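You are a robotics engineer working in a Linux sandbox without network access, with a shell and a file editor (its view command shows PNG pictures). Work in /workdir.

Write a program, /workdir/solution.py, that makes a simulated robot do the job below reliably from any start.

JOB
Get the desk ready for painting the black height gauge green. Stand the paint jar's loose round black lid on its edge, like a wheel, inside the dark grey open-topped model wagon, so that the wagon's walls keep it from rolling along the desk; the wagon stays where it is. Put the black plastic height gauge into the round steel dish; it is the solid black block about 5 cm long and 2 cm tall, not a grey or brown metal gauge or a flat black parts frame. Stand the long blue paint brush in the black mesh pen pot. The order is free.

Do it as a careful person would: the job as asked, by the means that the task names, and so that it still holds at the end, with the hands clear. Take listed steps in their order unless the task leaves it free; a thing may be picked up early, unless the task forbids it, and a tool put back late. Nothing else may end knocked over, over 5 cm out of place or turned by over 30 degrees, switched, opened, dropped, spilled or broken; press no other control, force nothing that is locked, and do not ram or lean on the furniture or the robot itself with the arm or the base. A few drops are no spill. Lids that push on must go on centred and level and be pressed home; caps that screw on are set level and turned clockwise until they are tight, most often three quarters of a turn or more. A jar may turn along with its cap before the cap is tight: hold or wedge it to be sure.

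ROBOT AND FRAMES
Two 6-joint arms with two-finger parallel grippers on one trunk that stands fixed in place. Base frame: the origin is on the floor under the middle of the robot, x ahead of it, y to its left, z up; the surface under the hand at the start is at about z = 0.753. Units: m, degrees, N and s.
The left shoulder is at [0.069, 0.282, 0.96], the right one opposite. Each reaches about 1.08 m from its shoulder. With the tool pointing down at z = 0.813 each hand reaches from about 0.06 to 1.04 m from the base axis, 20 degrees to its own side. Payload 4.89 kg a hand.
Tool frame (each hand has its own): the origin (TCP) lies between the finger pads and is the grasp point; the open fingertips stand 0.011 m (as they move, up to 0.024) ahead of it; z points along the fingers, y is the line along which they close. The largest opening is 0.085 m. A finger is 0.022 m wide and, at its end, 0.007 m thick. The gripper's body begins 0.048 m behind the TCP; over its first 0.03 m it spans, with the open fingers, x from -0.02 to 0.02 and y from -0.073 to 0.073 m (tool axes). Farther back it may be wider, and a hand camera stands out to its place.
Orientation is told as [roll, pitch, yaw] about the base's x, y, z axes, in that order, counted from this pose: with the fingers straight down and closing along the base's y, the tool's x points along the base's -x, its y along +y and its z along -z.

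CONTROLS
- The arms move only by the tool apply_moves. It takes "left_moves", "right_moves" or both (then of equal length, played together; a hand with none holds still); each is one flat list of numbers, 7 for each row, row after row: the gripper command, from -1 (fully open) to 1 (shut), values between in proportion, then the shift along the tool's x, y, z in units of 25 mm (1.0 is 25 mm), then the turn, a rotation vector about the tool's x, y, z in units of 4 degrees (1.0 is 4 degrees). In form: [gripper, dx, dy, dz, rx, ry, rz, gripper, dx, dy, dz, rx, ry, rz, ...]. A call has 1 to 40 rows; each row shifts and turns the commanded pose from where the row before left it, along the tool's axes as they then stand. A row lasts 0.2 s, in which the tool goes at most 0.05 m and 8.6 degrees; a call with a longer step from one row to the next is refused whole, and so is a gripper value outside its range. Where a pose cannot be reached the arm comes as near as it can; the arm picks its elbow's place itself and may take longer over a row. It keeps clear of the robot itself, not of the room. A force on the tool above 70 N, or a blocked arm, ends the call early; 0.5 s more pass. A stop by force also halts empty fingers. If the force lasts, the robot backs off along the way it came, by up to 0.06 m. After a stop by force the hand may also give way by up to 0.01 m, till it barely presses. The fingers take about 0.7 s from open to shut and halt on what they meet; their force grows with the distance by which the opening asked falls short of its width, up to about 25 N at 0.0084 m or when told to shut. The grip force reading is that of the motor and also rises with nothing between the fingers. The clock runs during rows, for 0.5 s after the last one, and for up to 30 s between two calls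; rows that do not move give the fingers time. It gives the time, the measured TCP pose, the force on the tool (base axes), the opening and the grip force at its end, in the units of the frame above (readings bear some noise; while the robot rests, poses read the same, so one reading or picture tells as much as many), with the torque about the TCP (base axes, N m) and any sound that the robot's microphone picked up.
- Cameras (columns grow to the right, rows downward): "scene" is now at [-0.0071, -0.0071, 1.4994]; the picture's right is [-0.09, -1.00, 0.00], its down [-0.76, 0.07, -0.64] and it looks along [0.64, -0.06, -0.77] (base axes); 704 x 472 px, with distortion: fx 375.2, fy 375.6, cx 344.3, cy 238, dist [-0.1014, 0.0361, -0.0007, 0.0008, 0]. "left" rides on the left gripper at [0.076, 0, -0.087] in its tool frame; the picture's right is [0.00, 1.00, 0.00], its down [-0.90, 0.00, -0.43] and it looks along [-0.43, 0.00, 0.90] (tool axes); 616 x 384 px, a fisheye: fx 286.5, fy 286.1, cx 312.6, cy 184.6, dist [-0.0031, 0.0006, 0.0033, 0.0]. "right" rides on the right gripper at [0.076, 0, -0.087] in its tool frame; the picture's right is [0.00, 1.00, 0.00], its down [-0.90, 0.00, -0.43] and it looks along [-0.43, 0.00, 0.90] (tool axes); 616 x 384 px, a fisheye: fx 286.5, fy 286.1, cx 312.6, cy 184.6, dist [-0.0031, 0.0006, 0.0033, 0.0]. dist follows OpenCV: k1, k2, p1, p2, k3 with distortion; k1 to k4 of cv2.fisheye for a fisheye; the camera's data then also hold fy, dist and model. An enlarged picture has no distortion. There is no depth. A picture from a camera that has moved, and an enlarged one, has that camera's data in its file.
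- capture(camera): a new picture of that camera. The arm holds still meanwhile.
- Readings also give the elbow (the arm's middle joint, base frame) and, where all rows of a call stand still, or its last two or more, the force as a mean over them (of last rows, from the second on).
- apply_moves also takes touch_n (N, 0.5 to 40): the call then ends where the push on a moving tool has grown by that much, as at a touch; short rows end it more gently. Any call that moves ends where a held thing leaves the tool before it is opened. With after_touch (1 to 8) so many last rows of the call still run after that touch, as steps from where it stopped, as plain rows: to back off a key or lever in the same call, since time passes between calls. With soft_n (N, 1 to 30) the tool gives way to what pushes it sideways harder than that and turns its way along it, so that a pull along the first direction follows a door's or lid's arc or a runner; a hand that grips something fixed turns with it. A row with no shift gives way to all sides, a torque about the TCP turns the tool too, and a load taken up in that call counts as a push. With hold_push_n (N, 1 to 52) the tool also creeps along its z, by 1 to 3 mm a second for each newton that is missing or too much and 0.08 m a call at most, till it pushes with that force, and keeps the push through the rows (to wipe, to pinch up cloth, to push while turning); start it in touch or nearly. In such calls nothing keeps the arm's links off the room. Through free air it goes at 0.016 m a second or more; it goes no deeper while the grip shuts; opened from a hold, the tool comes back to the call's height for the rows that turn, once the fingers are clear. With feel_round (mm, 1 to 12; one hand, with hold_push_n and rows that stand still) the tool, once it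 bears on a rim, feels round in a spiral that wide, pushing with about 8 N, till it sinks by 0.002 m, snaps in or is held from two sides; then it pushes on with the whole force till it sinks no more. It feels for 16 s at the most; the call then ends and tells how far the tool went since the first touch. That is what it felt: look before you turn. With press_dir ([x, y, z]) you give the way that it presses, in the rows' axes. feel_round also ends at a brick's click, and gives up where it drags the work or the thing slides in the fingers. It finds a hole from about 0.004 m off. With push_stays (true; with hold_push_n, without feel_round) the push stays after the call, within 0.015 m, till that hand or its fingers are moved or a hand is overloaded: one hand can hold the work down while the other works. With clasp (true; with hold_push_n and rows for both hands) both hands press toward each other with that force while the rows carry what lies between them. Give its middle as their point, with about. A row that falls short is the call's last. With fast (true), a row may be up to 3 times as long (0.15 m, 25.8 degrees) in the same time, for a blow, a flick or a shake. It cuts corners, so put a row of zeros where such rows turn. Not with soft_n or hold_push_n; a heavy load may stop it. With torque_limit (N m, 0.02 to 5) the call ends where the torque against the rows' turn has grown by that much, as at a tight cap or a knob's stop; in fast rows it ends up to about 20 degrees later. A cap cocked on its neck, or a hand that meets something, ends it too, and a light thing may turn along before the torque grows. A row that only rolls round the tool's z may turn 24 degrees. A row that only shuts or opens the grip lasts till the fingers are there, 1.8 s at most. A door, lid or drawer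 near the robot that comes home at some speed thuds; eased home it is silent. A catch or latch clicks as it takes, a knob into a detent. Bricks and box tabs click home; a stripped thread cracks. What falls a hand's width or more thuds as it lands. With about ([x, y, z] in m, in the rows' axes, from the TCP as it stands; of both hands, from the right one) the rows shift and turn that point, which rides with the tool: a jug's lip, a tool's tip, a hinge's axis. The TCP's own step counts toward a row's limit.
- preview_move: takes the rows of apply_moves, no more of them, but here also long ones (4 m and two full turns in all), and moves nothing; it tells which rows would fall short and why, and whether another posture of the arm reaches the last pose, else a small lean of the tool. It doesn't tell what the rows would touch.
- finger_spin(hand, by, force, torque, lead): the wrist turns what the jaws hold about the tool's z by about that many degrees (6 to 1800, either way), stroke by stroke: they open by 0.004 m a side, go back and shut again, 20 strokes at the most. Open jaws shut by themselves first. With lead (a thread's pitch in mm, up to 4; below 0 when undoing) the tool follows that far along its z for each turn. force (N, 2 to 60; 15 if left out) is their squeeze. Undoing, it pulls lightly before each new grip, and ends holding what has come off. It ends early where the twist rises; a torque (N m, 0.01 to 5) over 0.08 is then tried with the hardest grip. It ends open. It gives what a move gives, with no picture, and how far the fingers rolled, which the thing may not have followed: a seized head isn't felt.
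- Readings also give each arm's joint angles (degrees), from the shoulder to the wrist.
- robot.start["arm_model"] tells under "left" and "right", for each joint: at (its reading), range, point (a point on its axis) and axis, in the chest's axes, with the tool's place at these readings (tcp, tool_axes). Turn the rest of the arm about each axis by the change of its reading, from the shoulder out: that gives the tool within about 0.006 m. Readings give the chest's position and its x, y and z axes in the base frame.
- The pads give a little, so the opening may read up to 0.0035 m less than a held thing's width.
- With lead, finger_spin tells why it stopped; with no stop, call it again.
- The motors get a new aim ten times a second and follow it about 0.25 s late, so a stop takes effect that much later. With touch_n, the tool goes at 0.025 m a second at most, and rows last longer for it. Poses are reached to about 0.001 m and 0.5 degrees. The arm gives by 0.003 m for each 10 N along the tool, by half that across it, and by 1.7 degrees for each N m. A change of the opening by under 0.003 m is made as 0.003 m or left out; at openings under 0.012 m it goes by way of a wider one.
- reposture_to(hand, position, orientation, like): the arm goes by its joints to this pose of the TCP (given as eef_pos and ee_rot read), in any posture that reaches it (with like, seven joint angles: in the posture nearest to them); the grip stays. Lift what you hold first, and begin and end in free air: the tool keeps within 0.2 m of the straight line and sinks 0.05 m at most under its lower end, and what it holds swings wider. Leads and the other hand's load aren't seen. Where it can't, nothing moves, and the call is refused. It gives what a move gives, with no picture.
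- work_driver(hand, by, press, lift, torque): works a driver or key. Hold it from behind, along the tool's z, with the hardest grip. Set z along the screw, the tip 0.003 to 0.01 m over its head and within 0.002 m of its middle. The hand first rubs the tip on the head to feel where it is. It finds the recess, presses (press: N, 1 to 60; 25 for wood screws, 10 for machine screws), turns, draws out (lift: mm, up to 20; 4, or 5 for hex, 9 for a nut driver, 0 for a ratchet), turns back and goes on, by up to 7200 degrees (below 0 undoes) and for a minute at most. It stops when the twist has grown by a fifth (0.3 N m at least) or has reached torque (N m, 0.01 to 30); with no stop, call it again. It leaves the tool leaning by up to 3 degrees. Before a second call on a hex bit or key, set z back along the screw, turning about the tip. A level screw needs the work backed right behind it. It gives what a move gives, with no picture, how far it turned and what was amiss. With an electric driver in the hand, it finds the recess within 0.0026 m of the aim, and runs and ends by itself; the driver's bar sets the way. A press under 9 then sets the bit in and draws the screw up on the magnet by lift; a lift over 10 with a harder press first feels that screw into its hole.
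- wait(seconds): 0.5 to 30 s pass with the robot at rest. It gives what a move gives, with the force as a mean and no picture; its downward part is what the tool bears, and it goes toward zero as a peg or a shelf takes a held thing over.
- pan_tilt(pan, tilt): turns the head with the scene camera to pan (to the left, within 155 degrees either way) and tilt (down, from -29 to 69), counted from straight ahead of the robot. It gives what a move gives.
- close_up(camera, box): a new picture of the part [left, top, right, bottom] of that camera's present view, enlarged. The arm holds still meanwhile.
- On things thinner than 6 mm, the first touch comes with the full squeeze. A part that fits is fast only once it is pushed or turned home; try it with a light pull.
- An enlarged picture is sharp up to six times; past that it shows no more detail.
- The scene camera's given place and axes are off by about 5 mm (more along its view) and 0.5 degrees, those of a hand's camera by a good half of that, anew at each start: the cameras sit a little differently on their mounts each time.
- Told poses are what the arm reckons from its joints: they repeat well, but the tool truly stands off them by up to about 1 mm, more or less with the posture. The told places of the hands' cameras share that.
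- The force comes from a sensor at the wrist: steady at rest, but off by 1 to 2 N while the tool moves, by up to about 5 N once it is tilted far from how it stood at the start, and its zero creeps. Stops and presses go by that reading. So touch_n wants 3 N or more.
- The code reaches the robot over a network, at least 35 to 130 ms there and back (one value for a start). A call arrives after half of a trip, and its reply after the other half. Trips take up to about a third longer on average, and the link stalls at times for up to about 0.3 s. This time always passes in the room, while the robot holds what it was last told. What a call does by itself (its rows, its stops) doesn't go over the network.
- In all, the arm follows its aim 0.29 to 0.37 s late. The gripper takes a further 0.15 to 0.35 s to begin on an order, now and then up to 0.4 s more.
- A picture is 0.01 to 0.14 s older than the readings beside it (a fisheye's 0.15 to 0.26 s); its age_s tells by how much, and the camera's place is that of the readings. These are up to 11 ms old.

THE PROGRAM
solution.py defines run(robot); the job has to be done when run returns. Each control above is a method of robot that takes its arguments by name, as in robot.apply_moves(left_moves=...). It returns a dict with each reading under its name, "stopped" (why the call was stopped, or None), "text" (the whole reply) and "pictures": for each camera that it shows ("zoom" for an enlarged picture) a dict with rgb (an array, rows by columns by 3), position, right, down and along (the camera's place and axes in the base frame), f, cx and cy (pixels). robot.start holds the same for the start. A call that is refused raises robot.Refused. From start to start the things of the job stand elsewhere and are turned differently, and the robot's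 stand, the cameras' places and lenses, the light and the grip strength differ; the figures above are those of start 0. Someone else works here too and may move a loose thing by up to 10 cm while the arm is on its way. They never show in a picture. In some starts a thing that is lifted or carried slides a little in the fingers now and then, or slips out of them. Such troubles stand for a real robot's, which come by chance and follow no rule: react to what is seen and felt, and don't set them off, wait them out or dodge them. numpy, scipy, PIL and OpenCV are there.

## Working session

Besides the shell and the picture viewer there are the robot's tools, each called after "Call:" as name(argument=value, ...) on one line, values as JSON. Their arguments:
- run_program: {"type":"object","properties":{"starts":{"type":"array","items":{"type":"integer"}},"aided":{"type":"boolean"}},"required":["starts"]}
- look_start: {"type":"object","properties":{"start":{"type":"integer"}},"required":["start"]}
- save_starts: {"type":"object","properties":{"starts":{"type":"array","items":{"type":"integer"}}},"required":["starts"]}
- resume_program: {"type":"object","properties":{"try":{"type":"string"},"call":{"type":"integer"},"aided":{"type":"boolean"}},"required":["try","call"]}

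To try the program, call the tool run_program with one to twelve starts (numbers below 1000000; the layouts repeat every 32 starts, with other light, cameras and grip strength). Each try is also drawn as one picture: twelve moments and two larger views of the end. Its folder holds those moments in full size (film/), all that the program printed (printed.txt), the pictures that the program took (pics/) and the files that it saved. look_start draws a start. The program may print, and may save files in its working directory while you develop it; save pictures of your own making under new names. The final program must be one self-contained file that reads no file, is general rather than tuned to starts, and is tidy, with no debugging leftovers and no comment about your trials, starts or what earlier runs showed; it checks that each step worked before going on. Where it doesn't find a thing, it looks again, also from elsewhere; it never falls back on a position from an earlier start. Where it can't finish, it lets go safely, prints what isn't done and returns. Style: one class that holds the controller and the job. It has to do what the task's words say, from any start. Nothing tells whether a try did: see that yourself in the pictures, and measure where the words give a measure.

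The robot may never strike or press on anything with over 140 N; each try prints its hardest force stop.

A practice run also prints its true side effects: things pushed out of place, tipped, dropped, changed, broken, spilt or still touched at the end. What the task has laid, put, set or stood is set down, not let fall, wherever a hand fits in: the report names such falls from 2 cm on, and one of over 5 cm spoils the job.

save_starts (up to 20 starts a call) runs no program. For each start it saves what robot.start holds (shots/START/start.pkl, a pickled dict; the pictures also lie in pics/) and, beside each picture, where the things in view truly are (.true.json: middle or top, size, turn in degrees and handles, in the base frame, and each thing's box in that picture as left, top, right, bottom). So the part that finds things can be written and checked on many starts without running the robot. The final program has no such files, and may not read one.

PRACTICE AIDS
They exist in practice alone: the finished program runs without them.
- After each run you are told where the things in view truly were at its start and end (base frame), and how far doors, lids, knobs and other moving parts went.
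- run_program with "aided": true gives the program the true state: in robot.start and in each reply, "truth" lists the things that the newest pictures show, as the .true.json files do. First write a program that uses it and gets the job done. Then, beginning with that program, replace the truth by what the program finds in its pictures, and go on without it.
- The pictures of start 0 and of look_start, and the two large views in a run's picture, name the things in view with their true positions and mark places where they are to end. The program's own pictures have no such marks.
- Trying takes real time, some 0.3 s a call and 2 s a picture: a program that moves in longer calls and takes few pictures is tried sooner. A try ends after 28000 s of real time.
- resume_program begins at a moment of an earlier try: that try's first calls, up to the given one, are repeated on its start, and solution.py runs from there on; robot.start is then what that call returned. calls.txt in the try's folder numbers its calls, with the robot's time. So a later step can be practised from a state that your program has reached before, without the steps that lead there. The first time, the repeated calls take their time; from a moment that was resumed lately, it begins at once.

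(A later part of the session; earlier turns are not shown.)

```bash
cd /workdir && cat src/e_look.py
```

```text
    # ---------------------------------------------------------------- looking

    def inside(self, home, place):
        """Whether a place lies on the floor of the dish or of the wagon."""
        if home not in self.places:
            return False
        if home == "dish":
            return apart(place, self.places["dish"]) < DISH_FLOOR_RADIUS
        local = turn(-self.places["wagon"][2] * UP) @ (at(place, 0) - at(self.places["wagon"], 0))
        return abs(local[0]) < WAGON_LENGTH / 2 and abs(local[1]) < WAGON_WIDTH / 2

    def floor(self, name, place):
        """The height on which a thing stands at a place; for one that leans, the height under its middle."""
        if name in SMALL and self.inside("dish", place):
            return DISH_FLOOR
        if name in SMALL and self.inside("wagon", place):
            return WAGON_FLOOR
        return KINDS[name].floor + abs(np.sin(self.slopes[name])) * KINDS[name].length / 2

    def note(self, name, place):
        """Remembers a thing's place, and upright cylinders that cover it."""
        kind = KINDS[name]
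        middle = at(place, self.floor(name, place) + kind.height)
        half = heading(place[2], self.slopes[name]) * (kind.length - kind.width) / 2
        self.places[name], self.covers[name] = np.array(place), beads(middle - half, middle + half, kind.width / 2)
        if name == "dish":
            self.covers[name] = hoop(middle, DISH_RADIUS - 0.004, 0.007)

    def missed(self, name, place):
        """How often a hand has failed to see or to grip a thing at a place."""
        return sum(apart(place, miss) < 0.02 for miss in self.misses[name])

    def spot(self, view, name, centre, reach, lenience=0.0):
        """The best match (score, x, y, yaw) of a thing that is on the desk and no part of another, or None.
        A match loses some of its score for each time that a hand has missed the thing there."""
        if name in SMALL and "dish" in self.covers:
            wall = zip(np.linspace(DESK + 0.007, DISH_TOP - 0.005, 4), np.linspace(DISH_FLOOR_RADIUS + 0.003, DISH_RADIUS - 0.003, 4))
            view = self.masked(view, np.vstack([hoop(at(self.places["dish"], z), radius, 0.005) for z, radius in wall]))
        view = reframed(view, (self.floor(name, centre) - KINDS[name].floor) * UP)
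        others = self.posts(ignore=self.covers if name == "brush" else (name, "brush"))
        return max(((score - 0.1 * self.missed(name, place), *place)
                    for score, *place in self.search(view, name, centre, reach)
                    if score >= KINDS[name].least - lenience and place[0] > self.front - 0.005
                    and (np.linalg.norm(others[:, :2] - place[:2], axis=1) > others[:, 3]).all()), default=None)

    def measure(self, camera, name, reach=0.025, lenience=0.0):
        """Looks for a thing round its last place and notes where it is; tells whether it was seen."""
        kind, place = KINDS[name], self.places[name]
        centre = at(place, kind.z + self.floor(name, place) - kind.floor)
        match = self.spot(self.view(camera, circle(centre, kind.length / 2 + reach + 0.015)), name, centre, reach, lenience)
        if match:
            self.note(name, match[1:])
        return bool(match)

    def tile(self, centre, reach):
        """The head's view of a part of the desk, taken anew once an arm has moved."""
        key = (*centre, reach)
        if key not in self.tiles:
            self.tiles[key] = self.view("scene", lattice(centre, reach, reach, DESK))
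        return self.tiles[key]

    def find_front(self):
        """Finds the desk's front edge, where the dark floor gives way to the lit wood."""
        view = self.tile(WORK_MIDDLE, 0.36)
        xs = np.arange(WORK_MIDDLE[0] - 0.36, WORK_MIDDLE[0] - 0.12, 0.002)
        grid = np.dstack(np.broadcast_arrays(xs, np.linspace(-0.2, 0.2, 40)[:, None], DESK))
        behind, before = (self.sample(view, "light", grid + [shift, 0, 0]) for shift in (0.006, -0.006))
        self.front = xs[np.median(np.nan_to_num(behind - before), axis=0).argmax()]

    def hunt(self, name, centres, look, camera):
        """Looks round one centre after another, from where a thing was last outward, until a match is sure.
        Notes the best match that holds up in a closer view from camera(place), and tells whether one did."""
        matches = []
        for centre in sorted(centres, key=lambda centre: apart(centre, self.places.get(name, WORK_MIDDLE + [0.1, -0.1, 0]))):
            matches += filter(None, [look(centre)])
            if matches and matches[-1][0] > 0.85:
                break
        for _, *place in sorted(matches, reverse=True):
            self.note(name, place)
            if self.measure(camera(place), name):
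                return True
        self.covers.pop(name, None)
        return False

    def scan(self, name):
        """Searches the desk with the head, part by part; tells whether the thing was seen."""
        def look(centre):
            low = np.maximum(centre[:2] - reach, WORK_MIDDLE[:2] - WORK_REACH)
            high = np.minimum(centre[:2] + reach, WORK_MIDDLE[:2] + WORK_REACH)
            return self.spot(self.tile(centre, reach), name, (low + high) / 2, (high - low) / 2)

        reach, step, ahead = (0.17, 0.25, 0.125) if name in ("gauge", "wheel") else (0.3, 0.36, 0.0)
        return self.hunt(name, lattice(WORK_MIDDLE + [ahead, 0, 0], WORK_REACH - 0.05, step, DESK), look, lambda _: "scene")

    def look_down(self, place, height):
        """Brings the nearer hand over a place, with the other one out of its way, and returns it."""
        hand = "left" if place[1] > 0 else "right"
        self.park(OTHER[hand])
        self.travel(hand, *[(at(place, DESK + height + more) - 0.02 * heading(yaw), tool_axes(yaw))
                            for more in (0, 0.06, 0.12, 0.18) for yaw in (0, -1.2, 1.2)])
        return hand

    def sweep(self, name):
        """Searches the desk with the hand cameras; tells whether the thing was seen."""
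        def look(centre):
            return self.spot(self.view(self.look_down(centre, 0.22), circle(at(centre, DESK), 0.24)), name, centre, 0.16)

        centres = [(self.front + x, y) for x in (0.11, 0.34) for y in np.linspace(-0.46, 0.46, 5)]
        return self.hunt(name, centres, look, lambda place: self.look_down(place, 0.22))

    def survey(self):
        """Finds anew, with the head, all things that have a part in what is left to do or may be in the way."""
        settled = self.stowed | {HOMES[name] for name in self.stowed}
        names = [name for name in KINDS if name not in settled and name != "wheel"]
        for name in names + ["wheel"] * ("lid" in names):
            self.covers.pop(name, None)
            self.slopes[name] = 0.0
        for name in names:
            self.scan(name)

    def need(self, *names):
        """The first of these that has been found or can be found from elsewhere."""
        for look in (self.covers.__contains__, self.scan, self.sweep):
            for name in names:
                if look(name):
                    return name
        raise LookupError(f"the {names[0]} is not to be seen")

    def find_brush_slope(self):
        """A brush that has fallen may lean on something. Finds the slope on which the head and a hand agree."""
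        centre = self.places["brush"]
        area = np.vstack([circle(at(centre, z), 0.18) for z in (DESK, POT_TOP)])
        self.stand_back()
        head, hand = self.view("scene", area), self.view(self.look_down(centre, 0.28), area)
        fits = []
        for slope in sorted(np.radians(np.arange(-56, 57, 4)), key=abs):
            self.slopes["brush"] = slope
            above = self.spot(hand, "brush", centre, 0.1)
            if above:
                beside = self.spot(head, "brush", above[1:], 0.012)
                agreement = beside[0] - abs(wrap(above[3] - beside[3])) - 10 * apart(above[1:], beside[1:]) if beside else 0
                fits.append((above[0] + max(agreement, 0) - 0.1 * abs(slope), slope, above[1:]))
                if fits[-1][0] > 1.75 and slope == 0:
                    break
        if not fits:
            raise RuntimeError("the brush is not where the head saw it")
        _, self.slopes["brush"], place = max(fits)
        self.note("brush", place)

    def sees_lid_stowed(self, camera):
        wagon = self.places["wagon"]
        view = self.view(camera, circle(at(wagon, WAGON_TOP), WAGON_LENGTH * 0.7))
        spots = self.spread(wagon[None], lattice((0, 0), (WAGON_LENGTH / 2 - 0.014, 0.008), 0.001, 0))[0]
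        places = np.vstack([spots * [1, 1, 0] + [0, 0, wagon[2] + yaw] for yaw in np.linspace(-0.3, 0.3, 7)])
        scores = self.rims(reframed(view, (WAGON_FLOOR - DESK) * UP), places, 0.0012)
        if scores.max() > 0.52:
            self.note("wheel", places[scores.argmax()])
        return scores.max() > 0.52

    def sees_gauge_stowed(self, camera):
        middle = at(self.places["dish"], DISH_FLOOR)
        match = self.spot(self.view(camera, circle(middle, DISH_RADIUS + 0.02)), "gauge", middle, DISH_FLOOR_RADIUS)
        if match and self.inside("dish", match[1:]):
            self.note("gauge", match[1:])
            return True
        return False

    def sees_brush_stowed(self, camera):
        """The handle shows as a blue line from the pot's floor to its rim and beyond."""
        pot = self.places["pot"]
        view = self.view(camera, np.vstack([circle(at(pot, POT_FLOOR), 0.07), circle(at(pot, POT_TOP + 0.06), 0.11)]))
        ends = lattice(pot, POT_RADIUS, 0.003, POT_FLOOR - 0.003)
        ends = ends[np.linalg.norm(ends[:, :2] - pot[:2], axis=1) < POT_RADIUS, None]
        ways = circle(at(pot, POT_TOP), POT_RADIUS - 0.007, 120) - ends
        ways /= np.linalg.norm(ways, axis=2, keepdims=True)
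        scores = self.handle_score(view, ends, ways)
        if scores.max() < 0.5:
            return False
        end, bearing = np.unravel_index(scores.argmax(), scores.shape)
        self.covers["brush"] = beads(ends[end, 0], ends[end, 0] + BRUSH_LENGTH * ways[end, bearing], 0.015) + [0, 0, 0.015, 0]
        return True

    def is_stowed(self, name):
        """Whether a thing is seen where it belongs, by the head or else by a hand from above."""
        if HOMES[name] not in self.places:
            return False
        sees = getattr(self, f"sees_{name}_stowed")
        if sees("scene"):
            return True
        seen = sees(self.look_down(self.places[HOMES[name]], 0.28 if name == "brush" else 0.1))
        self.stand_back()
        return seen
```

```bash
cd /workdir && cat src/f_job.py
```

```text
    # ---------------------------------------------------------------- picking up and setting down

    def choose(self, hand, poses, ignore=(), margin=0.01):
        """The first of these poses that the arm reaches with a margin to spare, or else the roomiest, or None."""
        posts = self.posts(ignore)
        gaps = np.array([self.gap(*self.hand_balls(pose, self.opening[hand], self.load[hand]), posts) for pose in poses])
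        for index in np.argsort(-np.minimum(gaps, margin), kind="stable"):
            if gaps[index] > 0.003 and self.route(hand, [shifted(poses[index], 0.08 * UP), poses[index]], 0.045):
                return poses[index]
        return None

    def yaws(self, hand, yaw):
        """A yaw and its opposite, the handier one first."""
        own = yaw_and_lean(self.pose(hand)[1])[0]
        return sorted((yaw, yaw + np.pi), key=lambda yaw: abs(wrap(yaw - own)) + abs(wrap(yaw)) / 2)

    def line_up(self, hand, name, poses, height):
        """Brings a hand that high over the best of a thing's poses and returns it, or None if none has room.
        The hand first stands a little to one side, where its camera sees the whole thing."""
        goal = self.choose(hand, poses(), (name,))
        for _ in range(5):
            if not goal:
                return None
            self.travel(hand, *[shifted(goal, (height + more) * UP - back * goal[1][:, 0])
                                for more in (0, 0.03, 0.07) for back in (0.035, 0.0)])
            if not (self.measure(hand, name, lenience=0.1) or self.load[hand] and self.measure(hand, name, 0.12)):
                self.misses[name].append(self.places[name])
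                raise RuntimeError(f"the {name} is not where the head saw it")
            last, goal = goal, self.choose(hand, poses(), (name,))
            if goal and alike(last, goal, 0.015, 0.3):
                self.travel(hand, shifted(goal, height * UP))
                return goal
        raise RuntimeError(f"the {name} does not stay in one place")

    def check_grip(self, hand, name):
        if not GRIPS[name][0] < self.state[hand + "_opening"] < GRIPS[name][1]:
            raise RuntimeError(f"the {name} is not properly in the {hand} hand")

    def drag(self, hand, name):
        """Draws a thing out of a tight place, with the tips of the shut fingers on its top."""
        def tops():
            top = at(self.places[name], self.floor(name, self.places[name]) + KINDS[name].height)
            return [touching(top, tool_axes(yaw), 0.0) for yaw in sorted(np.arange(-6, 6) * np.pi / 6, key=abs)]

        def room(shift):
            gaps = [self.gap(*self.hand_balls(shifted(top, share * shift - KINDS[name].height * UP), 0.0), self.posts((name,)))
                    for share in (0.25, 0.5, 0.75, 1.0)]
            return min(sum(gaps), 2 * (top[0][0] + shift[0] - self.front))

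        self.grip(hand, 0.0)
        top = self.line_up(hand, name, tops, 0.03)
        if top:
            self.feel(hand, shifted(top, -0.7 * KINDS[name].height * UP), 0.02, step=0.002)
            shift = max(circle(np.zeros(3), 0.05, 16), key=room)
            self.play(hand, self.path(self.pose(hand), shifted(self.pose(hand), shift), 0.003), hold_push_n=4.0)
            self.move(hand, shifted(self.pose(hand), 0.02 * UP), step=0.005)

    def pick(self, hand, name, grasps, opening):
        """Feels for the surface on both sides of a thing, grips it just above that and lifts it a little.
        Each grasp is a point under the thing and the tool's axes. After a miss, another grasp comes first."""
        def poses():
            poses = [touching(*grasp, opening) for grasp in grasps()]
            return poses[self.missed(name, self.places[name]) % 4:] + poses

        self.grip(hand, opening)
        grasp = self.line_up(hand, name, poses, KINDS[name].height + 0.022)
        if not grasp:
            self.drag(hand, name)
            raise RuntimeError(f"there was no room for the fingers beside the {name}")
        self.misses[name].append(self.places[name])
        if self.feel(hand, shifted(grasp, -0.005 * UP), 0.009, step=0.002) > 0.03:
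            raise RuntimeError(f"the fingers met something on the way down to the {name}")
        felt = self.pose(hand)[0][2] - grasp[0][2]
        swing = fingertip(np.mean(GRIPS[name])) - fingertip(opening)
        self.move(hand, shifted(grasp, (felt + swing + 0.0007) * UP))
        self.grip(hand, 0.0)
        self.check_grip(hand, name)
        place, axes = self.pose(hand)
        balls = self.covers.pop(name)
        balls[:, :3] = (balls[:, :3] + (felt - KINDS[name].height / 2) * UP - place) @ axes
        self.load[hand] = Load(name, balls)
        self.move(hand, shifted((place, axes), 0.015 * UP), step=0.005)
        self.check_grip(hand, name)
        self.misses[name].pop()

    def resting(self, hand, point, yaw):
        """The pose, at that yaw, in which the load rests level on a surface at a point."""
        name, balls = self.load[hand]
        way = balls[-1] - balls[0]
        pitch = turn([0, np.arctan(way[2] / way[0]) if name == "brush" else 0.0, 0])
        return point + ((pitch @ balls[0, :3])[2] + KINDS[name].height / 2) * UP, tool_axes(yaw) @ pitch

    def set_down(self, hand, goal, early):
        """Lowers the load until it stands, which may be up to early above the pose."""
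        self.move(hand, shifted(goal, (early + 0.003) * UP), step=0.005, touch_n=6.0)
        if self.feel(hand, shifted(goal, -0.008 * UP), 0.011) > 0.008 + early:
            raise RuntimeError(f"the {self.load[hand].name} met something on the way down")

    def release(self, hand, spare):
        """Opens the fingers by that much and draws them straight back."""
        self.grip(hand, self.state[hand + "_opening"] + spare)
        self.load[hand] = None
        place, axes = self.pose(hand)
        self.move(hand, (place - 0.05 * axes[:, 2], axes), step=0.008)

    def put_in(self, hand, home, seats, depth, early):
        """Lines the load up over a container of that depth, sets it down in the best of its seats and lets go."""
        name = self.load[hand].name
        seat = self.line_up(hand, home, seats, depth + 0.017)
        if not seat:
            raise RuntimeError(f"there is no room for the hand over the {home}")
        self.check_grip(hand, name)
        self.set_down(hand, seat, early)
        self.release(hand, 0.013)

    def put_aside(self, hand):
        """Sets what a hand holds down on a free part of the desk, with room to grip it anew."""
        spots = lattice((self.front + 0.14, 0.15 * SIDE[hand]), (0.06, 0.3), 0.03, DESK)
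        poses = [self.resting(hand, spot, yaw) for spot in sorted(spots, key=lambda spot: apart(spot, self.pose(hand)[0]))
                 if not self.inside("dish", spot) for yaw in self.yaws(hand, np.pi / 2)]
        posts = self.posts()
        posts[:, 3] += np.where(posts[:, 2] >= POT_TOP, 0.07, 0.02)
        poses.sort(key=lambda pose: -min(self.gap(*self.hand_balls(pose, 0.03, self.load[hand]), posts), 0.003))
        goal = self.choose(hand, poses[:40]) or poses[0]
        self.travel(hand, shifted(goal, 0.03 * UP))
        self.set_down(hand, goal, 0.02)
        self.release(hand, 0.014)

    def stand_back(self):
        """Empties both hands, setting down what they still hold, parks them and looks at the desk."""
        for hand in sorted(HANDS, key=lambda hand: self.load[hand] is not None):
            if self.load[hand] and self.state[hand + "_opening"] > 0.002:
                self.move(hand, shifted(self.pose(hand), 0.02 * UP))
                self.put_aside(hand)
            elif self.opening[hand] == 0 or self.pose(hand)[0][2] < CLUTTER:
                self.release(hand, 0.012 if self.opening[hand] == 0 else 0.0)
            self.park(hand)
        self.aim_head(WORK_MIDDLE - [0.09, 0, 0])

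    # ---------------------------------------------------------------- the lid

    def meeting(self, giver):
        """The poses, in a V, in which one hand holds the lid by its rim and the other by its faces."""
        taker, posts = OTHER[giver], self.posts()
        options = []
        for z, azimuth in itertools.product((0.075, 0.09, 0.12, 0.16), (0.0, -0.4, 0.4)):
            side = heading(azimuth + SIDE[giver] * np.pi / 2)
            giving, taking = -(side + UP) / np.sqrt(2), (side - UP) / np.sqrt(2)
            for spot in lattice((self.front + 0.16, 0.0), (0.04, 0.2), 0.04, DESK + z):
                give = (spot - giving * (fingertip(2 * LID_RADIUS) - 0.0048),
                        np.column_stack([taking, np.cross(giving, taking), giving]))
                take = (spot - taking * (fingertip(LID_THICKNESS) + 0.002),
                        np.column_stack([-heading(azimuth), np.cross(taking, -heading(azimuth)), taking]))
                gap = min(self.gap(*self.hand_balls(pose, 0.05), posts) for pose in (give, take))
                below = (np.linalg.norm(posts[:, :2] - spot[:2], axis=1) - posts[:, 3]).min()
                cost = 4 * z + 0.1 * abs(azimuth) + 0.3 * apart(spot, self.places["wagon"]) - 2 * min(below, 0.05)
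                if gap > 0.004:
                    options.append((cost - 10 * min(gap, 0.012), give, take))
        for _, give, take in sorted(options, key=lambda option: option[0]):
            if self.clear_route(giver, give) and self.clear_route(taker, shifted(take, 0.12 * UP - 0.08 * take[1][:, 2])):
                return give, take
        raise RuntimeError("there is no room to pass the lid from hand to hand")

    def pass_lid(self, giver):
        """Passes the lid to the other hand, which then holds it on edge."""
        taker = OTHER[giver]
        give, take = self.meeting(giver)
        self.grip(taker, 0.03)
        self.travel(giver, give)
        self.travel(taker, shifted(take, -0.05 * take[1][:, 2]))
        self.check_grip(giver, "lid")
        self.move(taker, shifted(take, -0.022 * take[1][:, 2]), step=0.008)
        if self.feel(taker, take, 0.002, step=0.002) > 0.003:
            raise RuntimeError("the fingers met the lid's rim")
        self.grip(taker, 0.0)
        self.check_grip(taker, "wheel")
        ahead = fingertip(LID_THICKNESS) + 0.002
        self.load[taker] = Load("wheel", np.array([[0, 0, ahead, LID_RADIUS]]))
        self.release(giver, 0.018)
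        self.check_grip(taker, "wheel")
        self.park(giver)

    def stow_lid(self):
        """A lid that lies flat is gripped by its rim and passed on, to get it on edge."""
        self.need("wagon")
        form = self.need("lid", "wheel")
        hand = "right" if self.places[form][1] < self.places["wagon"][1] else "left"

        def rim_grasps():
            point = at(self.places["lid"], self.floor("lid", self.places["lid"]))
            return [(point, tool_axes(-SIDE[hand] * yaw)) for yaw in np.radians([60, 90, 30, 0, 120, -30, -60])]

        def face_grasps():
            point = at(self.places["wheel"], self.floor("wheel", self.places["wheel"]))
            return [(point, tool_axes(yaw)) for yaw in self.yaws(hand, self.places["wheel"][2])]

        def seats():
            wagon = self.places["wagon"]
            return [self.resting(hand, at(wagon, WAGON_FLOOR), yaw) for yaw in self.yaws(hand, wagon[2])]

        if form == "lid":
            self.pick(hand, "lid", rim_grasps, 0.052)
            self.pass_lid(hand)
            hand = OTHER[hand]
        else:
            self.pick(hand, "wheel", face_grasps, 0.032)
        self.put_in(hand, "wagon", seats, WAGON_TOP - WAGON_FLOOR, 0.009)

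    # ---------------------------------------------------------------- the gauge

    def bare_bearings(self):
        """The bearings from the dish's middle in which no small parts lie on its floor."""
        middle = at(self.places["dish"], DISH_FLOOR)
        view = self.view("scene", circle(middle, DISH_RADIUS))
        bearings = np.arange(24) * np.pi / 12
        places = np.array([[*(middle + 0.03 * heading(bearing))[:2], bearing] for bearing in bearings])
        parts = self.sample(view, "solid", self.spread(places, lattice((-0.008, 0), (0.018, 0.022), 0.001, DISH_FLOOR)))
        return bearings[np.argsort(self.average(parts))][:4]

    def stow_gauge(self):
        self.need("dish")
        bearings = self.bare_bearings()
        self.need("gauge")
        hand = "right" if self.places["gauge"][1] + self.places["dish"][1] < 0.2 else "left"

        def grasps():
            place = self.places["gauge"]
            return [(at(place, self.floor("gauge", place)) + along * heading(place[2]), tool_axes(yaw))
                    for along in (0.0, 0.007, -0.007) for yaw in self.yaws(hand, place[2])]

        def seats():
            middle = at(self.places["dish"], DISH_FLOOR)
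            return [self.resting(hand, middle + 0.03 * heading(bearing), yaw)
                    for bearing in bearings for yaw in self.yaws(hand, bearing + np.pi / 2)]

        self.pick(hand, "gauge", grasps, 0.038)
        self.put_in(hand, "dish", seats, DISH_TOP - DISH_FLOOR, 0.012)

    # ---------------------------------------------------------------- the brush

    def held_brush(self, hand):
        """The handle's end and the way to the bristles, in the tool's frame."""
        first, last = self.load[hand].balls[[0, -1], :3]
        way = (last - first) / np.linalg.norm(last - first)
        return first - BRUSH_RADIUS * way, way

    def measure_held_brush(self, hand):
        """Sees with the head how the brush sits between the fingers, as it may have slid or swung."""
        place, axes = self.pose(hand)
        end, way = self.held_brush(hand)
        middle = place + axes @ (end + way * BRUSH_LENGTH / 2)
        view = self.view("scene", np.vstack([circle(middle + z * UP, 0.06) for z in (-0.14, 0.14)]))
        depths, angles, lengths = np.meshgrid(np.arange(0, 0.03, 0.003), np.arctan2(way[2], way[0]) + np.arange(-0.9, 0.9, 0.015),
                                              np.arange(0.04, 0.22, 0.002))
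        ways = np.stack([np.cos(angles), 0 * angles, np.sin(angles)], -1).reshape(-1, 3)
        ends = depths.reshape(-1, 1) * UP - lengths.reshape(-1, 1) * ways
        scores = self.handle_score(reframed(view, place, axes), ends, ways)
        if scores.max() < 0.55:
            raise RuntimeError("the brush is not to be seen in the hand")
        end, way = (values[scores > scores.max() - 0.02].mean(0) for values in (ends, ways))
        balls = beads(end + BRUSH_RADIUS * way, end + (BRUSH_LENGTH - BRUSH_RADIUS) * way, BRUSH_RADIUS)
        self.load[hand] = self.load[hand]._replace(balls=balls)

    def brush_grasps(self):
        """Grasps on the brush. The first ones, toward the bristles and with the camera on that side,
        serve to stand it in the pot. The others only serve to fetch it from a tight place."""
        place, slope = self.places["brush"], self.slopes["brush"]
        middle, way = at(place, self.floor("brush", place)), heading(place[2], slope)
        good = itertools.product([np.pi], (0.0, 0.25, 0.45), (0.135, 0.155, 0.125, 0.175, 0.145, 0.185))
        poor = itertools.product((0.0, np.pi), (0.0, 0.3, -0.3), (0.115, 0.135, 0.095, 0.155, 0.075, 0.18))
        last = itertools.product((0.0, np.pi), (0.0, -0.3, -0.5), (0.06, 0.045))
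        grasps = []
        for flip, pitch, length in itertools.chain(good, poor, last):
            point = middle + (length - BRUSH_LENGTH / 2) * way
            lean = (pitch - slope) * heading(place[2] + np.pi / 2)
            grasps.append((at(point, max(point[2] - 0.012, DESK)), tool_axes(place[2] + flip, lean)))
        return grasps

    def brush_poses(self, hand, azimuth):
        """The poses that hold the brush at each stage of its way, with its bristles toward that azimuth."""
        end, way = self.held_brush(hand)
        poses = []
        for slope, z, distance in BRUSH_STAGES:
            axes = tool_axes(azimuth + np.pi, (slope + np.arctan2(way[2], way[0])) * np.cross(heading(azimuth), UP))
            poses.append((at(self.places["pot"], z) + distance * heading(azimuth) - axes @ end, axes))
        return poses

    def brush_azimuth(self, hand):
        """The way in which the brush is to lean in the pot: across the head's line of sight, if the arm can."""
        sight = np.arctan2(self.places["pot"][1], self.places["pot"][0])
        for azimuth in sight - SIDE[hand] * np.radians([75, 90, 55, 115, 40, -75, -90, -55]):
            level, *stages = self.brush_poses(hand, azimuth)
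            carry = self.clear_route(hand, level) or self.clear_route(hand, shifted(level, 0.05 * UP))
            rest = carry and self.route(hand, stages, 0.025, (carry[0][-1], carry[1][-1]), self.held_brush(hand)[0])
            if rest and self.route_gaps(hand, rest, 0.03, None).min() > 0.005 and self.reaches(hand, carry[0] + rest[0]):
                return azimuth
        raise RuntimeError("the arm cannot bring the brush over the pot")

    def stow_brush(self):
        """The brush is carried low and level, turned bristles up beside the pot and lowered onto its floor."""
        self.need("pot")
        self.need("brush")
        if self.tries["brush"] > 1:
            self.find_brush_slope()
        hand = "left" if self.places["brush"][1] + self.places["pot"][1] > -0.2 else "right"
        self.park(OTHER[hand])
        self.pick(hand, "brush", self.brush_grasps, 0.03)
        end, way = self.held_brush(hand)
        if way[0] < 0 or end[0] * way[0] + (end[2] - fingertip(0.009)) * way[2] > -0.12:
            raise RuntimeError("the brush lies too tight to be gripped near its bristles")
        azimuth = self.brush_azimuth(hand)
        level, beside, over, seat = self.brush_poses(hand, azimuth)
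        self.travel(hand, level, shifted(level, 0.05 * UP))
        self.travel(hand, beside, about=end)
        for _ in range(5):
            self.travel(hand, over, about=self.held_brush(hand)[0])
            self.check_grip(hand, "brush")
            self.measure_held_brush(hand)
            if not (self.measure("scene", "pot") or self.measure("scene", "pot", 0.12)):
                raise RuntimeError("the pot is no longer where it was")
            over, seat = self.brush_poses(hand, azimuth)[-2:]
            if alike(self.pose(hand), over, 0.015, 0.1):
                break
        self.move(hand, over)
        self.set_down(hand, seat, 0.012)
        self.release(hand, 0.025)

    # ---------------------------------------------------------------- the whole job

    def persist(self, step, *arguments):
        """Tries a step, with both hands free at first, until it has worked or the attempts are spent."""
        for _ in range(ATTEMPTS):
            try:
                self.stand_back()
                step(*arguments)
                return True
            except (RuntimeError, LookupError, self.robot.Refused) as trouble:
                print(f"Setback: {trouble}.")
                self.state = self.robot.wait(seconds=1.0)
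                if isinstance(trouble, LookupError):
                    break
        return False

    def prepare(self):
        self.find_front()
        self.scan("pot")
        self.calibrate()

    def stow(self, name):
        """Puts a thing where it belongs, and sees that it is there."""
        self.survey()
        self.tries[name] += 1
        if self.tries[name] == 1 or not self.is_stowed(name):
            getattr(self, "stow_" + name)()
            self.stand_back()
            if not self.is_stowed(name):
                raise RuntimeError(f"the {name} has not stayed in the {HOMES[name]}")
        self.stowed.add(name)

    def review(self):
        self.stowed = {name for name in HOMES if self.is_stowed(name)}

    def run(self):
        self.persist(self.prepare)
        for _ in range(2):
            for name in HOMES:
                if name not in self.stowed:
                    self.persist(self.stow, name)
            self.persist(self.review)
            if len(self.stowed) == len(HOMES):
                print("The lid stands in the wagon, the gauge lies in the dish and the brush stands in the pot.")
                return
        for name in HOMES.keys() - self.stowed:
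            print(f"Not done: the {name} is not in the {HOMES[name]}.")


def run(robot):
    DeskJob(robot).run()
```

```bash
cd /workdir && ls dev runs | head -150 && cat dev/hook.py dev/x_worst.py dev/x_drop.py dev/lib.py dev/t_s.py dev/br.sh dev/lg.sh dev/ed.py
```

```text
dev:
br.sh
brushviews.pkl
collect.py
ed.py
gres.pkl
gviews.pkl
hook.py
lg.sh
lib.py
mk_g.py
mont.py
show.py
summ.py
t_c.py
t_cal.py
t_cal2.py
t_cal3.py
t_edge.py
t_find.py
t_flip.py
t_flip2.py
t_g.py
t_g2.py
t_g3.py
t_g4.py
t_gs.py
t_gv.py
t_h.py
t_hb.py
t_lid.py
t_lv.py
t_pb.py
t_pv.py
t_s.py
t_s2.py
t_s3.py
t_s4.py
t_s5.py
t_s6.py
t_sl.py
t_v.py
t_v2.py
t_v3.py
t_v4.py
t_v5.py
t_wheel.py
x_close.py
x_drop.py
x_prev.py
x_worst.py

runs:
002_start0
003_start0
004_start1
005_start0
005_start10
005_start12
005_start13
005_start14
005_start15
005_start17
005_start19
005_start2
005_start4
005_start5
005_start7
006_start0
007_start1
007_start10
007_start2
007_start3
007_start4
007_start5
007_start6
007_start7
007_start8
007_start9
008_start1
008_start3
008_start4
008_start5
008_start6
008_start7
009_start1
010_start1
010_start11
010_start12
010_start13
010_start14
010_start15
010_start16
010_start17
010_start18
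010_start19
010_start2
010_start6
011_start1
012_start0
012_start10
012_start3
012_start4
012_start5
012_start7
012_start8
012_start9
013_start32
013_start35
013_start36
013_start39
013_start41
013_start44


# ---- development hook
import pickle, time, traceback
NAMES={'lid':'green paint lid','wheel':'green paint lid','gauge':'black height gauge','wagon':'open wagon floor','pot':'pen pot','dish':'dish','jar':'green paint jar','brush':'art brush'}
LOG=open('log.txt','w')
def print(*a): LOG.write(' '.join(str(x) for x in a)+'\n'); LOG.flush()
def extra(j,log,wrapm,T): pass
def run(robot):
    T={}; data=[]; calls=[0]; t0=time.process_time(); held={}
    def where(): return '>'.join([f.name for f in traceback.extract_stack() if f.name not in('g','run','where','upd','play','drive','persist','<module>','stow','<lambda>')][-3:])
    def upd(r):
        for t in r.get('truth',[]):
            n=t['name']; c=t.get('centre',t.get('top'))
            if n in T and n in NAMES.values():
                o=T[n].get('centre',T[n].get('top'))
                if np.linalg.norm(np.subtract(c,o))>0.004 and n not in [NAMES[l.name] for l in j.load.values() if l]: print('   ~ truth',calls[0],where(),n,o,'->',c,t.get('yaw'),t.get('tilt'))
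            T[n]=t
        for h,l in j.load.items():
            if not l: held.pop(h,None)
            elif h+'_eef_pos' in r:
                t=[t for t in r.get('truth',[]) if t['name']==NAMES[l.name]]
                if t:
                    p=np.array(r[h+'_eef_pos']); R=Rotation.from_euler('xyz',r[h+'_ee_rot'],degrees=True).as_matrix()@FINGERS_DOWN
                    loc=(np.array(t[0]['centre'])-p)@R
                    if h in held and np.linalg.norm(loc-held[h])>0.0035: print('   ~ slid',calls[0],where(),l.name,np.round(held[h]*1e3),'->',np.round(loc*1e3),'op',r[h+'_opening'])
                    held[h]=loc
    class Rb:
        def __getattr__(s,n):
            f=getattr(robot,n)
            if n in('start','Refused'): return f
            def g(**k):
                calls[0]+=1; r=f(**k); upd(r)
                if r.get('stopped') and 'as much as was asked' not in r['stopped']: print('   ! stopped',calls[0],where(),r['stopped'][:70],[r[h+'_eef_pos'] for h in HANDS if h in r['stopped']],'t',r['time_s'])
                return r
            return g
    j=DeskJob(Rb()); upd(robot.start)
    def wrapm(name,after=None,before=None):
        f=getattr(j,name)
        def g(*a,**k):
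            if before: before(*a,**k)
            r=f(*a,**k)
            if after: after(r,*a,**k)
            return r
        setattr(j,name,g)
    def log(*a): print('[%d %.0fs]'%(calls[0],j.state['time_s']),*a)
    last={}
    def a_pic(r,cam,pts):
        last.update(cam=cam)
        data.append(dict(call=calls[0],cam=cam,pic={**r,'rgb':cv2.imencode('.jpg',r['rgb'],[1,97,cv2.IMWRITE_JPEG_SAMPLING_FACTOR,cv2.IMWRITE_JPEG_SAMPLING_FACTOR_444])[1]},pts=np.array(pts),state={k:v for k,v in j.state.items() if k not in('pictures','text','truth')},err=dict(j.mount_error),front=j.front,slopes=dict(j.slopes),
                         truth=dict(T),places=dict(j.places),covers=dict(j.covers),load={h:l and tuple(l) for h,l in j.load.items()},stack=[f.name for f in traceback.extract_stack() if f.name not in('g','a_pic','run')][-7:]))
    wrapm('picture',a_pic)
    def a_spot(r,view,name,centre,reach,lenience=0):
        if 'find_brush_slope' in where(): return
        if np.max(reach)>0.125 and last['cam']=='scene': return
        e=''
        if r and NAMES[name] in T:
            t=T[NAMES[name]]; c=t.get('centre',t.get('top')); e='err %+.1f %+.1f %+.0f'%((r[1]-c[0])*1e3,(r[2]-c[1])*1e3,np.degrees(wrap(r[3]-np.radians(t['yaw']),KINDS[name].period)) if KINDS[name].period else 0)
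            if apart(r[1:3],c)>0.012: e+=' WRONG'
        log('see',last['cam'],name,'%.2f (%.3f %.3f %.0f)'%(*r[:3],np.degrees(r[3])) if r else None,e)
    wrapm('spot',a_spot)
    wrapm('grip',lambda r,h,o: o==0 and log('shut',h,r))
    wrapm('feel',lambda r,h,g,*a,**k: log('feel',h,'short %.1f'%(r*1e3),np.round(j.pose(h)[0],4)))
    wrapm('release',lambda r,h,s: log('released',h))
    wrapm('put_aside',before=lambda h: log('ASIDE',h))
    wrapm('drag',before=lambda h,n: log('DRAG',h,n))
    wrapm('find_brush_slope',lambda r: log('SLOPE %.0f'%np.degrees(j.slopes['brush']),np.round(j.places['brush'],3),T['art brush']['centre'],T['art brush']['yaw']))
    wrapm('sweep',before=lambda n: log('SWEEP',n))
    wrapm('solve_mounts',lambda r,shots,spot: log('cal',np.round(spot,2),'front %.3f'%j.front,{k:np.round(v*1e3,1).tolist() for k,v in j.mount_error.items()}))
    wrapm('measure_held_brush',lambda r,h: log('held',*[np.round(v,3) for v in j.held_brush(h)]))
    for n in HOMES: wrapm('sees_%s_stowed'%n,lambda r,cam,n=n: log('check',n,cam,r))
    extra(j,log,wrapm,T)
    try: j.run()
    except Exception: print(traceback.format_exc())
    log('end cpu %.0f'%(time.process_time()-t0),[(T[NAMES[n]]['centre'],T[NAMES[n]]['tilt']) for n in HOMES if NAMES[n] in T])
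    pickle.dump(data,open('views.pkl','wb'))

WORST=('wheel','gauge','brush')
def extra(j,log,wrapm,T):
    rng=np.random.default_rng(); done=set(); put=j.put_in; az=j.brush_azimuth
    def drop(hand,pose):
        j.travel(hand,*[shifted(pose,z*UP) for z in (0,0.01,0.03,0.06)]); name=j.load[hand].name; done.add(name)
        j.grip(hand,j.state[hand+'_opening']+0.02); j.state=j.robot.wait(seconds=1.0); j.grip(hand,0.0)
        log('DROP',name,np.round(j.pose(hand)[0],3)); raise RuntimeError('forced drop')
    def put_in(hand,home,seats,depth,early):
        name=j.load[hand].name
        if name in WORST and name not in done:
            p=j.places[home]
            if name=='wheel': drop(hand,j.resting(hand,at(p,WAGON_TOP+0.012)+heading(p[2])*rng.uniform(-.03,.03)+heading(p[2]+np.pi/2)*rng.choice([-1,1])*rng.uniform(0.008,0.02),j.yaws(hand,p[2]+rng.uniform(-.5,.5))[0]))
            else: drop(hand,j.resting(hand,at(p,DISH_TOP+0.012)+heading(rng.uniform(-0.5,2.5))*rng.uniform(0.078,0.095),rng.uniform(-1.5,1.5)))
        put(hand,home,seats,depth,early)
    def azim(hand):
        a=az(hand)
        if 'brush' in WORST and 'brush' not in done:
            b=a+rng.uniform(-.6,.6); lv=j.brush_poses(hand,b)[0]
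            drop(hand,shifted(lv,0.055*UP-rng.choice([0.06,0.08,0.10])*heading(b)))
        return a
    j.put_in=put_in; j.brush_azimuth=azim

DROPS={'lid':(1,0.7,22),'wheel':(1,0.8,30),'gauge':(1,0.7,40),'brush':(2,0.8,55)}
def extra(j,log,wrapm,T):
    rng=np.random.default_rng(); left={k:v[0] for k,v in DROPS.items()}; clock={}; real=j.play
    def play(hand,poses,**o):
        l=j.load[hand]
        if not l or j.opening[hand]!=0 or j.opening[OTHER[hand]]==0 or len(poses)<2 or 'touch_n' in o and o['touch_n']<4: return real(hand,poses,**o)
        key=(l.name,hand,sum(j.tries.values()))
        if key not in clock: clock[key]=int(rng.integers(6,DROPS[l.name][2]+6)) if left[l.name] and rng.random()<DROPS[l.name][1] else 10**6
        k=clock[key]; clock[key]-=len(poses)
        if k>=len(poses) or k>35: 
            clock[key]=max(clock[key],0); return real(hand,poses,**o)
        left[l.name]-=1; j.tiles.clear()
        ps=(poses+poses[-1:]*3)[:k+3]; rows=j.rows(hand,ps)
        for i in range(k,len(ps)): rows[7*i]=float(1-2*(j.state[hand+'_opening']+0.02)/WIDEST)
        j.state=j.robot.apply_moves(**{hand+'_moves':rows}); j.state=j.robot.wait(seconds=1.0); real(hand,[j.pose(hand)])
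        log('DROP',l.name,np.round(poses[k][0],3),'lean %.0f'%np.degrees(np.linalg.norm(yaw_and_lean(poses[k][1])[1])))
        return 'forced drop'
    j.play=play
import glob,pickle,os,sys,time,re
import numpy as np, cv2
np.set_printoptions(precision=4,suppress=True,linewidth=200)
src=''.join(open(f).read() for f in sorted(glob.glob('/workdir/src/*.py')))
exec(compile(src,'sol','exec'),globals())
class FR:
    def __init__(s,n): s.start=pickle.load(open(f'/workdir/shots/{n%32}/start.pkl','rb'))
def sets(only=None):
    for d in sorted(glob.glob('/workdir/runs/00[45]_start*'),key=lambda d:int(d.split('start')[1])):
        n=int(d.split('start')[1])
        if only and n not in only: continue
        T,data=pickle.load(open(d+'/data.pkl','rb'))
        j=DeskJob(FR(n))
        if os.path.exists(d+'/cal.pkl'): j.mount_error=pickle.load(open(d+'/cal.pkl','rb'))
        yield n,d,j,T,data
def C(T,n): return np.array(T[n].get('centre',T[n].get('top')))
def mont(ims,cols,out):
    h=max(i.shape[0] for i in ims); w=max(i.shape[1] for i in ims)
    ims=[np.clip(i,0,255).astype(np.uint8) for i in ims]
    ims=[np.dstack([i]*3) if i.ndim==2 else i for i in ims]
    ims=[np.pad(i,((0,h-i.shape[0]+2),(0,w-i.shape[1]+2),(0,0))) for i in ims]
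    while len(ims)%cols: ims.append(np.zeros_like(ims[0]))
    cv2.imwrite('/workdir/view/'+out,np.vstack([np.hstack(ims[k:k+cols]) for k in range(0,len(ims),cols)])[...,::-1])
NAMES={'lid':'green paint lid','gauge':'black height gauge','wagon':'open wagon floor','pot':'pen pot','dish':'dish','jar':'green paint jar','brush':'art brush'}
def mkview(j,cam,p,pose,opening,spot):
    v=j.placed(p,j.mount_error[cam])
    v['maps']=j.features(v,spot)
    return j.masked(v,np.array([[0,0,-5,.01]]) if cam=='scene' else np.vstack(j.hand_balls(pose,opening)))
def load(d):
    data=pickle.load(open(d+'/views.pkl','rb'))
    for e in data: e['pic']['rgb']=cv2.imdecode(e['pic']['rgb'],1)
    return data
def job(e,n=0):
    j=DeskJob(FR(n)); j.state=e['state']; j.mount_error=e['err']; j.places=dict(e['places']); j.covers=dict(e['covers']); j.load={h:(Load(*l[:2]) if isinstance(l,tuple) else None) for h,l in e['load'].items()}; j.front=e.get('front',0.3); return j
def eview(e):
    j=job(e); v=j.placed(e['pic'],e['err'][e['cam']]); v['maps']=j.features(v,e['pts'].mean(0)); return j,j.masked(v,np.vstack([j.whole_arm(h,loaded=False) for h in HANDS]))
def runs(pat):
    return sorted(glob.glob('/workdir/runs/'+pat),key=lambda d:(d.split('/')[-1][:3],int(d.split('start')[1])))
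def label(im,t,h=330):
    im=cv2.resize(im,(int(im.shape[1]*h/im.shape[0]),h),interpolation=cv2.INTER_AREA); cv2.putText(im,t,(3,14),0,.5,(255,255,0)); return im
from lib import *
d='/workdir/runs/'+sys.argv[1]; lo,hi=map(int,sys.argv[2:4]); data=load(d)
es=[e for e in data if lo<=e['call']<=hi and (len(sys.argv)<5 or re.search(sys.argv[4],e['cam']+' '+'>'.join(e['stack'])))]
for e in es: print(e['call'],e['cam'],'>'.join(e['stack'][-4:]))
mont([label(e['pic']['rgb'],'%d %s'%(e['call'],e['cam'])) for e in es[:9]],3,'s.png')
#!/bin/bash
# br.sh RUN : very brief log, repeated lines folded
/workdir/dev/lg.sh $1 "DROP|DRAG|SLOPE|Setback|!|WRONG|ASIDE|SWEEP|Not done|Trace|Error|line [0-9]|~ truth|see .* wheel [0-9]|check .* True|end cpu" | grep -v "forced drop" | sed -E 's/Setback: //; s/ [0-9]+s\]/]/; s/stopped in row [0-9]+ \(.{4,5} hand\): //; s/; the comma.*\[\[/ [[/' | grep -v "hand stopped: the held" | cut -c1-${2:-140} | awk '{k=$0; gsub(/[-+0-9.]+/,"",k); if ($0 ~ /^==/) delete seen; if (seen[k]++<2) print}'
#!/bin/bash
# lg.sh run [all]  : brief logs
for d in $(ls -d /workdir/runs/$1* | sort -t t -k3 -n); do echo "== $(basename $d)"; 
if [ "$2" = all ]; then cut -c1-200 $d/log.txt; else grep -E "${2:-Setback|~|!|WRONG|None|False|ASIDE|SWEEP|Not done|Trace|Error|end cpu}" $d/log.txt | cut -c1-200; fi; done
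def sub(f,a,b,n=1):
    s=open(f).read(); assert s.count(a)>=1,(f,a); open(f,'w').write(s.replace(a,b) if n==0 else s.replace(a,b,n))
def between(f,a,b,new):
    s=open(f).read(); i=s.index(a); k=s.index(b,i); open(f,'w').write(s[:i]+new+s[k:])
A,B,C,D,E,F=['/workdir/src/'+x for x in ('a_head.py','b_motion.py','c_calib.py','d_find.py','e_look.py','f_job.py')]
```

```bash
cd /workdir && dev/lg.sh 013_start35 all | tail -n 60 | cut -c1-170; dev/lg.sh 013_start32 all | tail -n 32 | cut -c1-170
```

```text
[299 359s] check gauge scene True
[301 359s] see scene wagon 0.92 (0.497 0.075 23) err +0.1 +1.0 -0
[304 359s] see scene pot 0.82 (0.598 0.450 0) err -0.5 +1.7 +0
[305 359s] see scene jar 0.81 (0.553 -0.136 0) err -1.6 +0.3 +0
[306 359s] see scene brush 0.94 (0.439 0.188 334) err -1.7 +0.1 -1
[310 370s] see left brush 0.95 (0.442 0.187 334) err +0.8 -1.0 -1
[313 376s] feel left short 5.0 [0.4626 0.1767 0.7736]
[315 379s] shut left 0.0091
   ~ slid 321 azim>drop>grip brush [-24.  -0.  20.] -> [-15.   9.  82.] op 0.0293
[323 392s] shut left 0.0
[323 392s] DROP brush [0.723 0.378 0.884]
Setback: forced drop.
[326 398s] released left
[330 404s] see scene wagon 0.91 (0.497 0.075 23) err +0.4 +1.1 -0
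[333 404s] see scene pot 0.85 (0.597 0.448 0) err -2.2 +0.4 +0
[334 404s] see scene jar 0.82 (0.553 -0.136 0) err -1.6 +0.5 +0
[335 404s] see scene brush 0.75 (0.738 0.438 119) err +31.9 +61.4 +142 WRONG
[336 404s] check brush scene False
[339 411s] check brush left False
[345 417s] SLOPE -24 [0.706 0.374 5.856] [0.706, 0.377, 0.803] -23.0
[349 430s] see left brush 0.92 (0.704 0.377 334) err -1.5 -0.0 -3
[352 436s] feel left short 0.4 [0.7315 0.3642 0.7954]
[354 439s] shut left 0.0087
[364 452s] held [-0.142  0.    -0.002] [0.997 0.    0.071]
[365 452s] see scene pot 0.84 (0.597 0.448 0) err -1.9 +0.2 +0
[368 464s] feel left short 5.1 [0.6177 0.4328 0.8933]
   ~ slid 369 stow_brush>release>grip brush [-29.   1.   7.] -> [-45.  -4.  14.] op 0.0338
[370 469s] released left
Setback: the left hand has no clear way.
Setback: the left hand has no clear way.
Setback: the left hand has no clear way.
Setback: the left hand has no clear way.
Setback: the left hand has no clear way.
Setback: the left hand has no clear way.
Setback: the left hand has no clear way.
Setback: the left hand has no clear way.
Setback: the left hand has no clear way.
Setback: the left hand has no clear way.
Setback: the left hand has no clear way.
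Setback: the left hand has no clear way.
Setback: the left hand has no clear way.
Setback: the left hand has no clear way.
Setback: the left hand has no clear way.
Setback: the left hand has no clear way.
Setback: the left hand has no clear way.
Setback: the left hand has no clear way.
Setback: the left hand has no clear way.
Setback: the left hand has no clear way.
Setback: the left hand has no clear way.
Setback: the left hand has no clear way.
Setback: the left hand has no clear way.
Setback: the left hand has no clear way.
Setback: the left hand has no clear way.
Setback: the left hand has no clear way.
Setback: the left hand has no clear way.
Setback: the left hand has no clear way.
Setback: the left hand has no clear way.
Not done: the lid is not in the wagon.
Not done: the brush is not in the pot.
[399 516s] end cpu 58 [([0.479, 0.069, 0.778], 32), ([0.455, -0.316, 0.773], 57), ([0.625, 0.432, 0.847], 58)]
   ~ slid 380 stow_brush>release>grip brush [-25.   0.  19.] -> [-40.  -2.  30.] op 0.034
Setback: the left hand fell short of its pose.
Setback: the left hand has no clear way.
Setback: the left hand has no clear way.
Setback: the left hand has no clear way.
Setback: the left hand has no clear way.
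Setback: the left hand has no clear way.
Setback: the left hand has no clear way.
Setback: the left hand has no clear way.
Setback: the left hand has no clear way.
Setback: the left hand has no clear way.
Setback: the left hand has no clear way.
Setback: the left hand has no clear way.
Setback: the left hand has no clear way.
Setback: the left hand has no clear way.
Setback: the left hand has no clear way.
Setback: the left hand has no clear way.
Setback: the left hand has no clear way.
Setback: the left hand has no clear way.
Setback: the left hand has no clear way.
Setback: the left hand has no clear way.
Setback: the left hand has no clear way.
Setback: the left hand has no clear way.
Setback: the left hand has no clear way.
Setback: the left hand has no clear way.
Setback: the left hand has no clear way.
Setback: the left hand has no clear way.
Setback: the left hand has no clear way.
Setback: the left hand has no clear way.
Not done: the brush is not in the pot.
Not done: the lid is not in the wagon.
[436 532s] end cpu 55 [([0.616, 0.119, 0.755], 0), ([0.474, -0.319, 0.774], 0), ([0.536, 0.32, 0.847], 60)]
```

```bash
cd /workdir && ls runs/013_start35; tail -n 45 runs/013_start35/calls.txt | cut -c1-200 | head -30; echo; grep -n -A3 "38[0-3]" runs/013_start32/calls.txt | cut -c1-200 | head -20
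```

```text
calls.txt
film
film.png
log.txt
pics
printed.txt
solution.py
views.pkl
355 441.5 s apply_moves
356 441.7 s preview_move
357 441.8 s preview_move
358 442.0 s preview_move
359 445.9 s apply_moves
360 446.1 s preview_move
361 449.8 s apply_moves
362 449.9 s preview_move
363 452.1 s apply_moves
364 452.2 s close_up
365 452.8 s close_up
366 454.4 s apply_moves
367 459.8 s apply_moves
368 464.5 s apply_moves
369 466.1 s apply_moves
370 468.9 s apply_moves
371 470.5 s wait
372 472.1 s wait
373 473.7 s wait
374 475.4 s wait
375 477.0 s wait
376 478.6 s wait
377 480.2 s wait
378 481.9 s wait
379 483.5 s wait
380 485.1 s wait
381 486.7 s wait
382 488.4 s wait
383 490.0 s wait
384 491.6 s wait

310:310 380.4 s apply_moves
311:311 380.5 s close_up
312:312 380.9 s preview_move
313:313 383.3 s apply_moves
314:314 383.4 s close_up
315:315 383.7 s preview_move
316-316 386.5 s apply_moves
317-317 386.6 s close_up
318-318 388.4 s apply_moves
--
380:380 481.1 s apply_moves
381:381 482.7 s apply_moves
382:382 484.3 s wait
383:383 484.4 s preview_move
384-384 486.0 s wait
385-385 486.2 s preview_move
386-386 487.8 s wait
```

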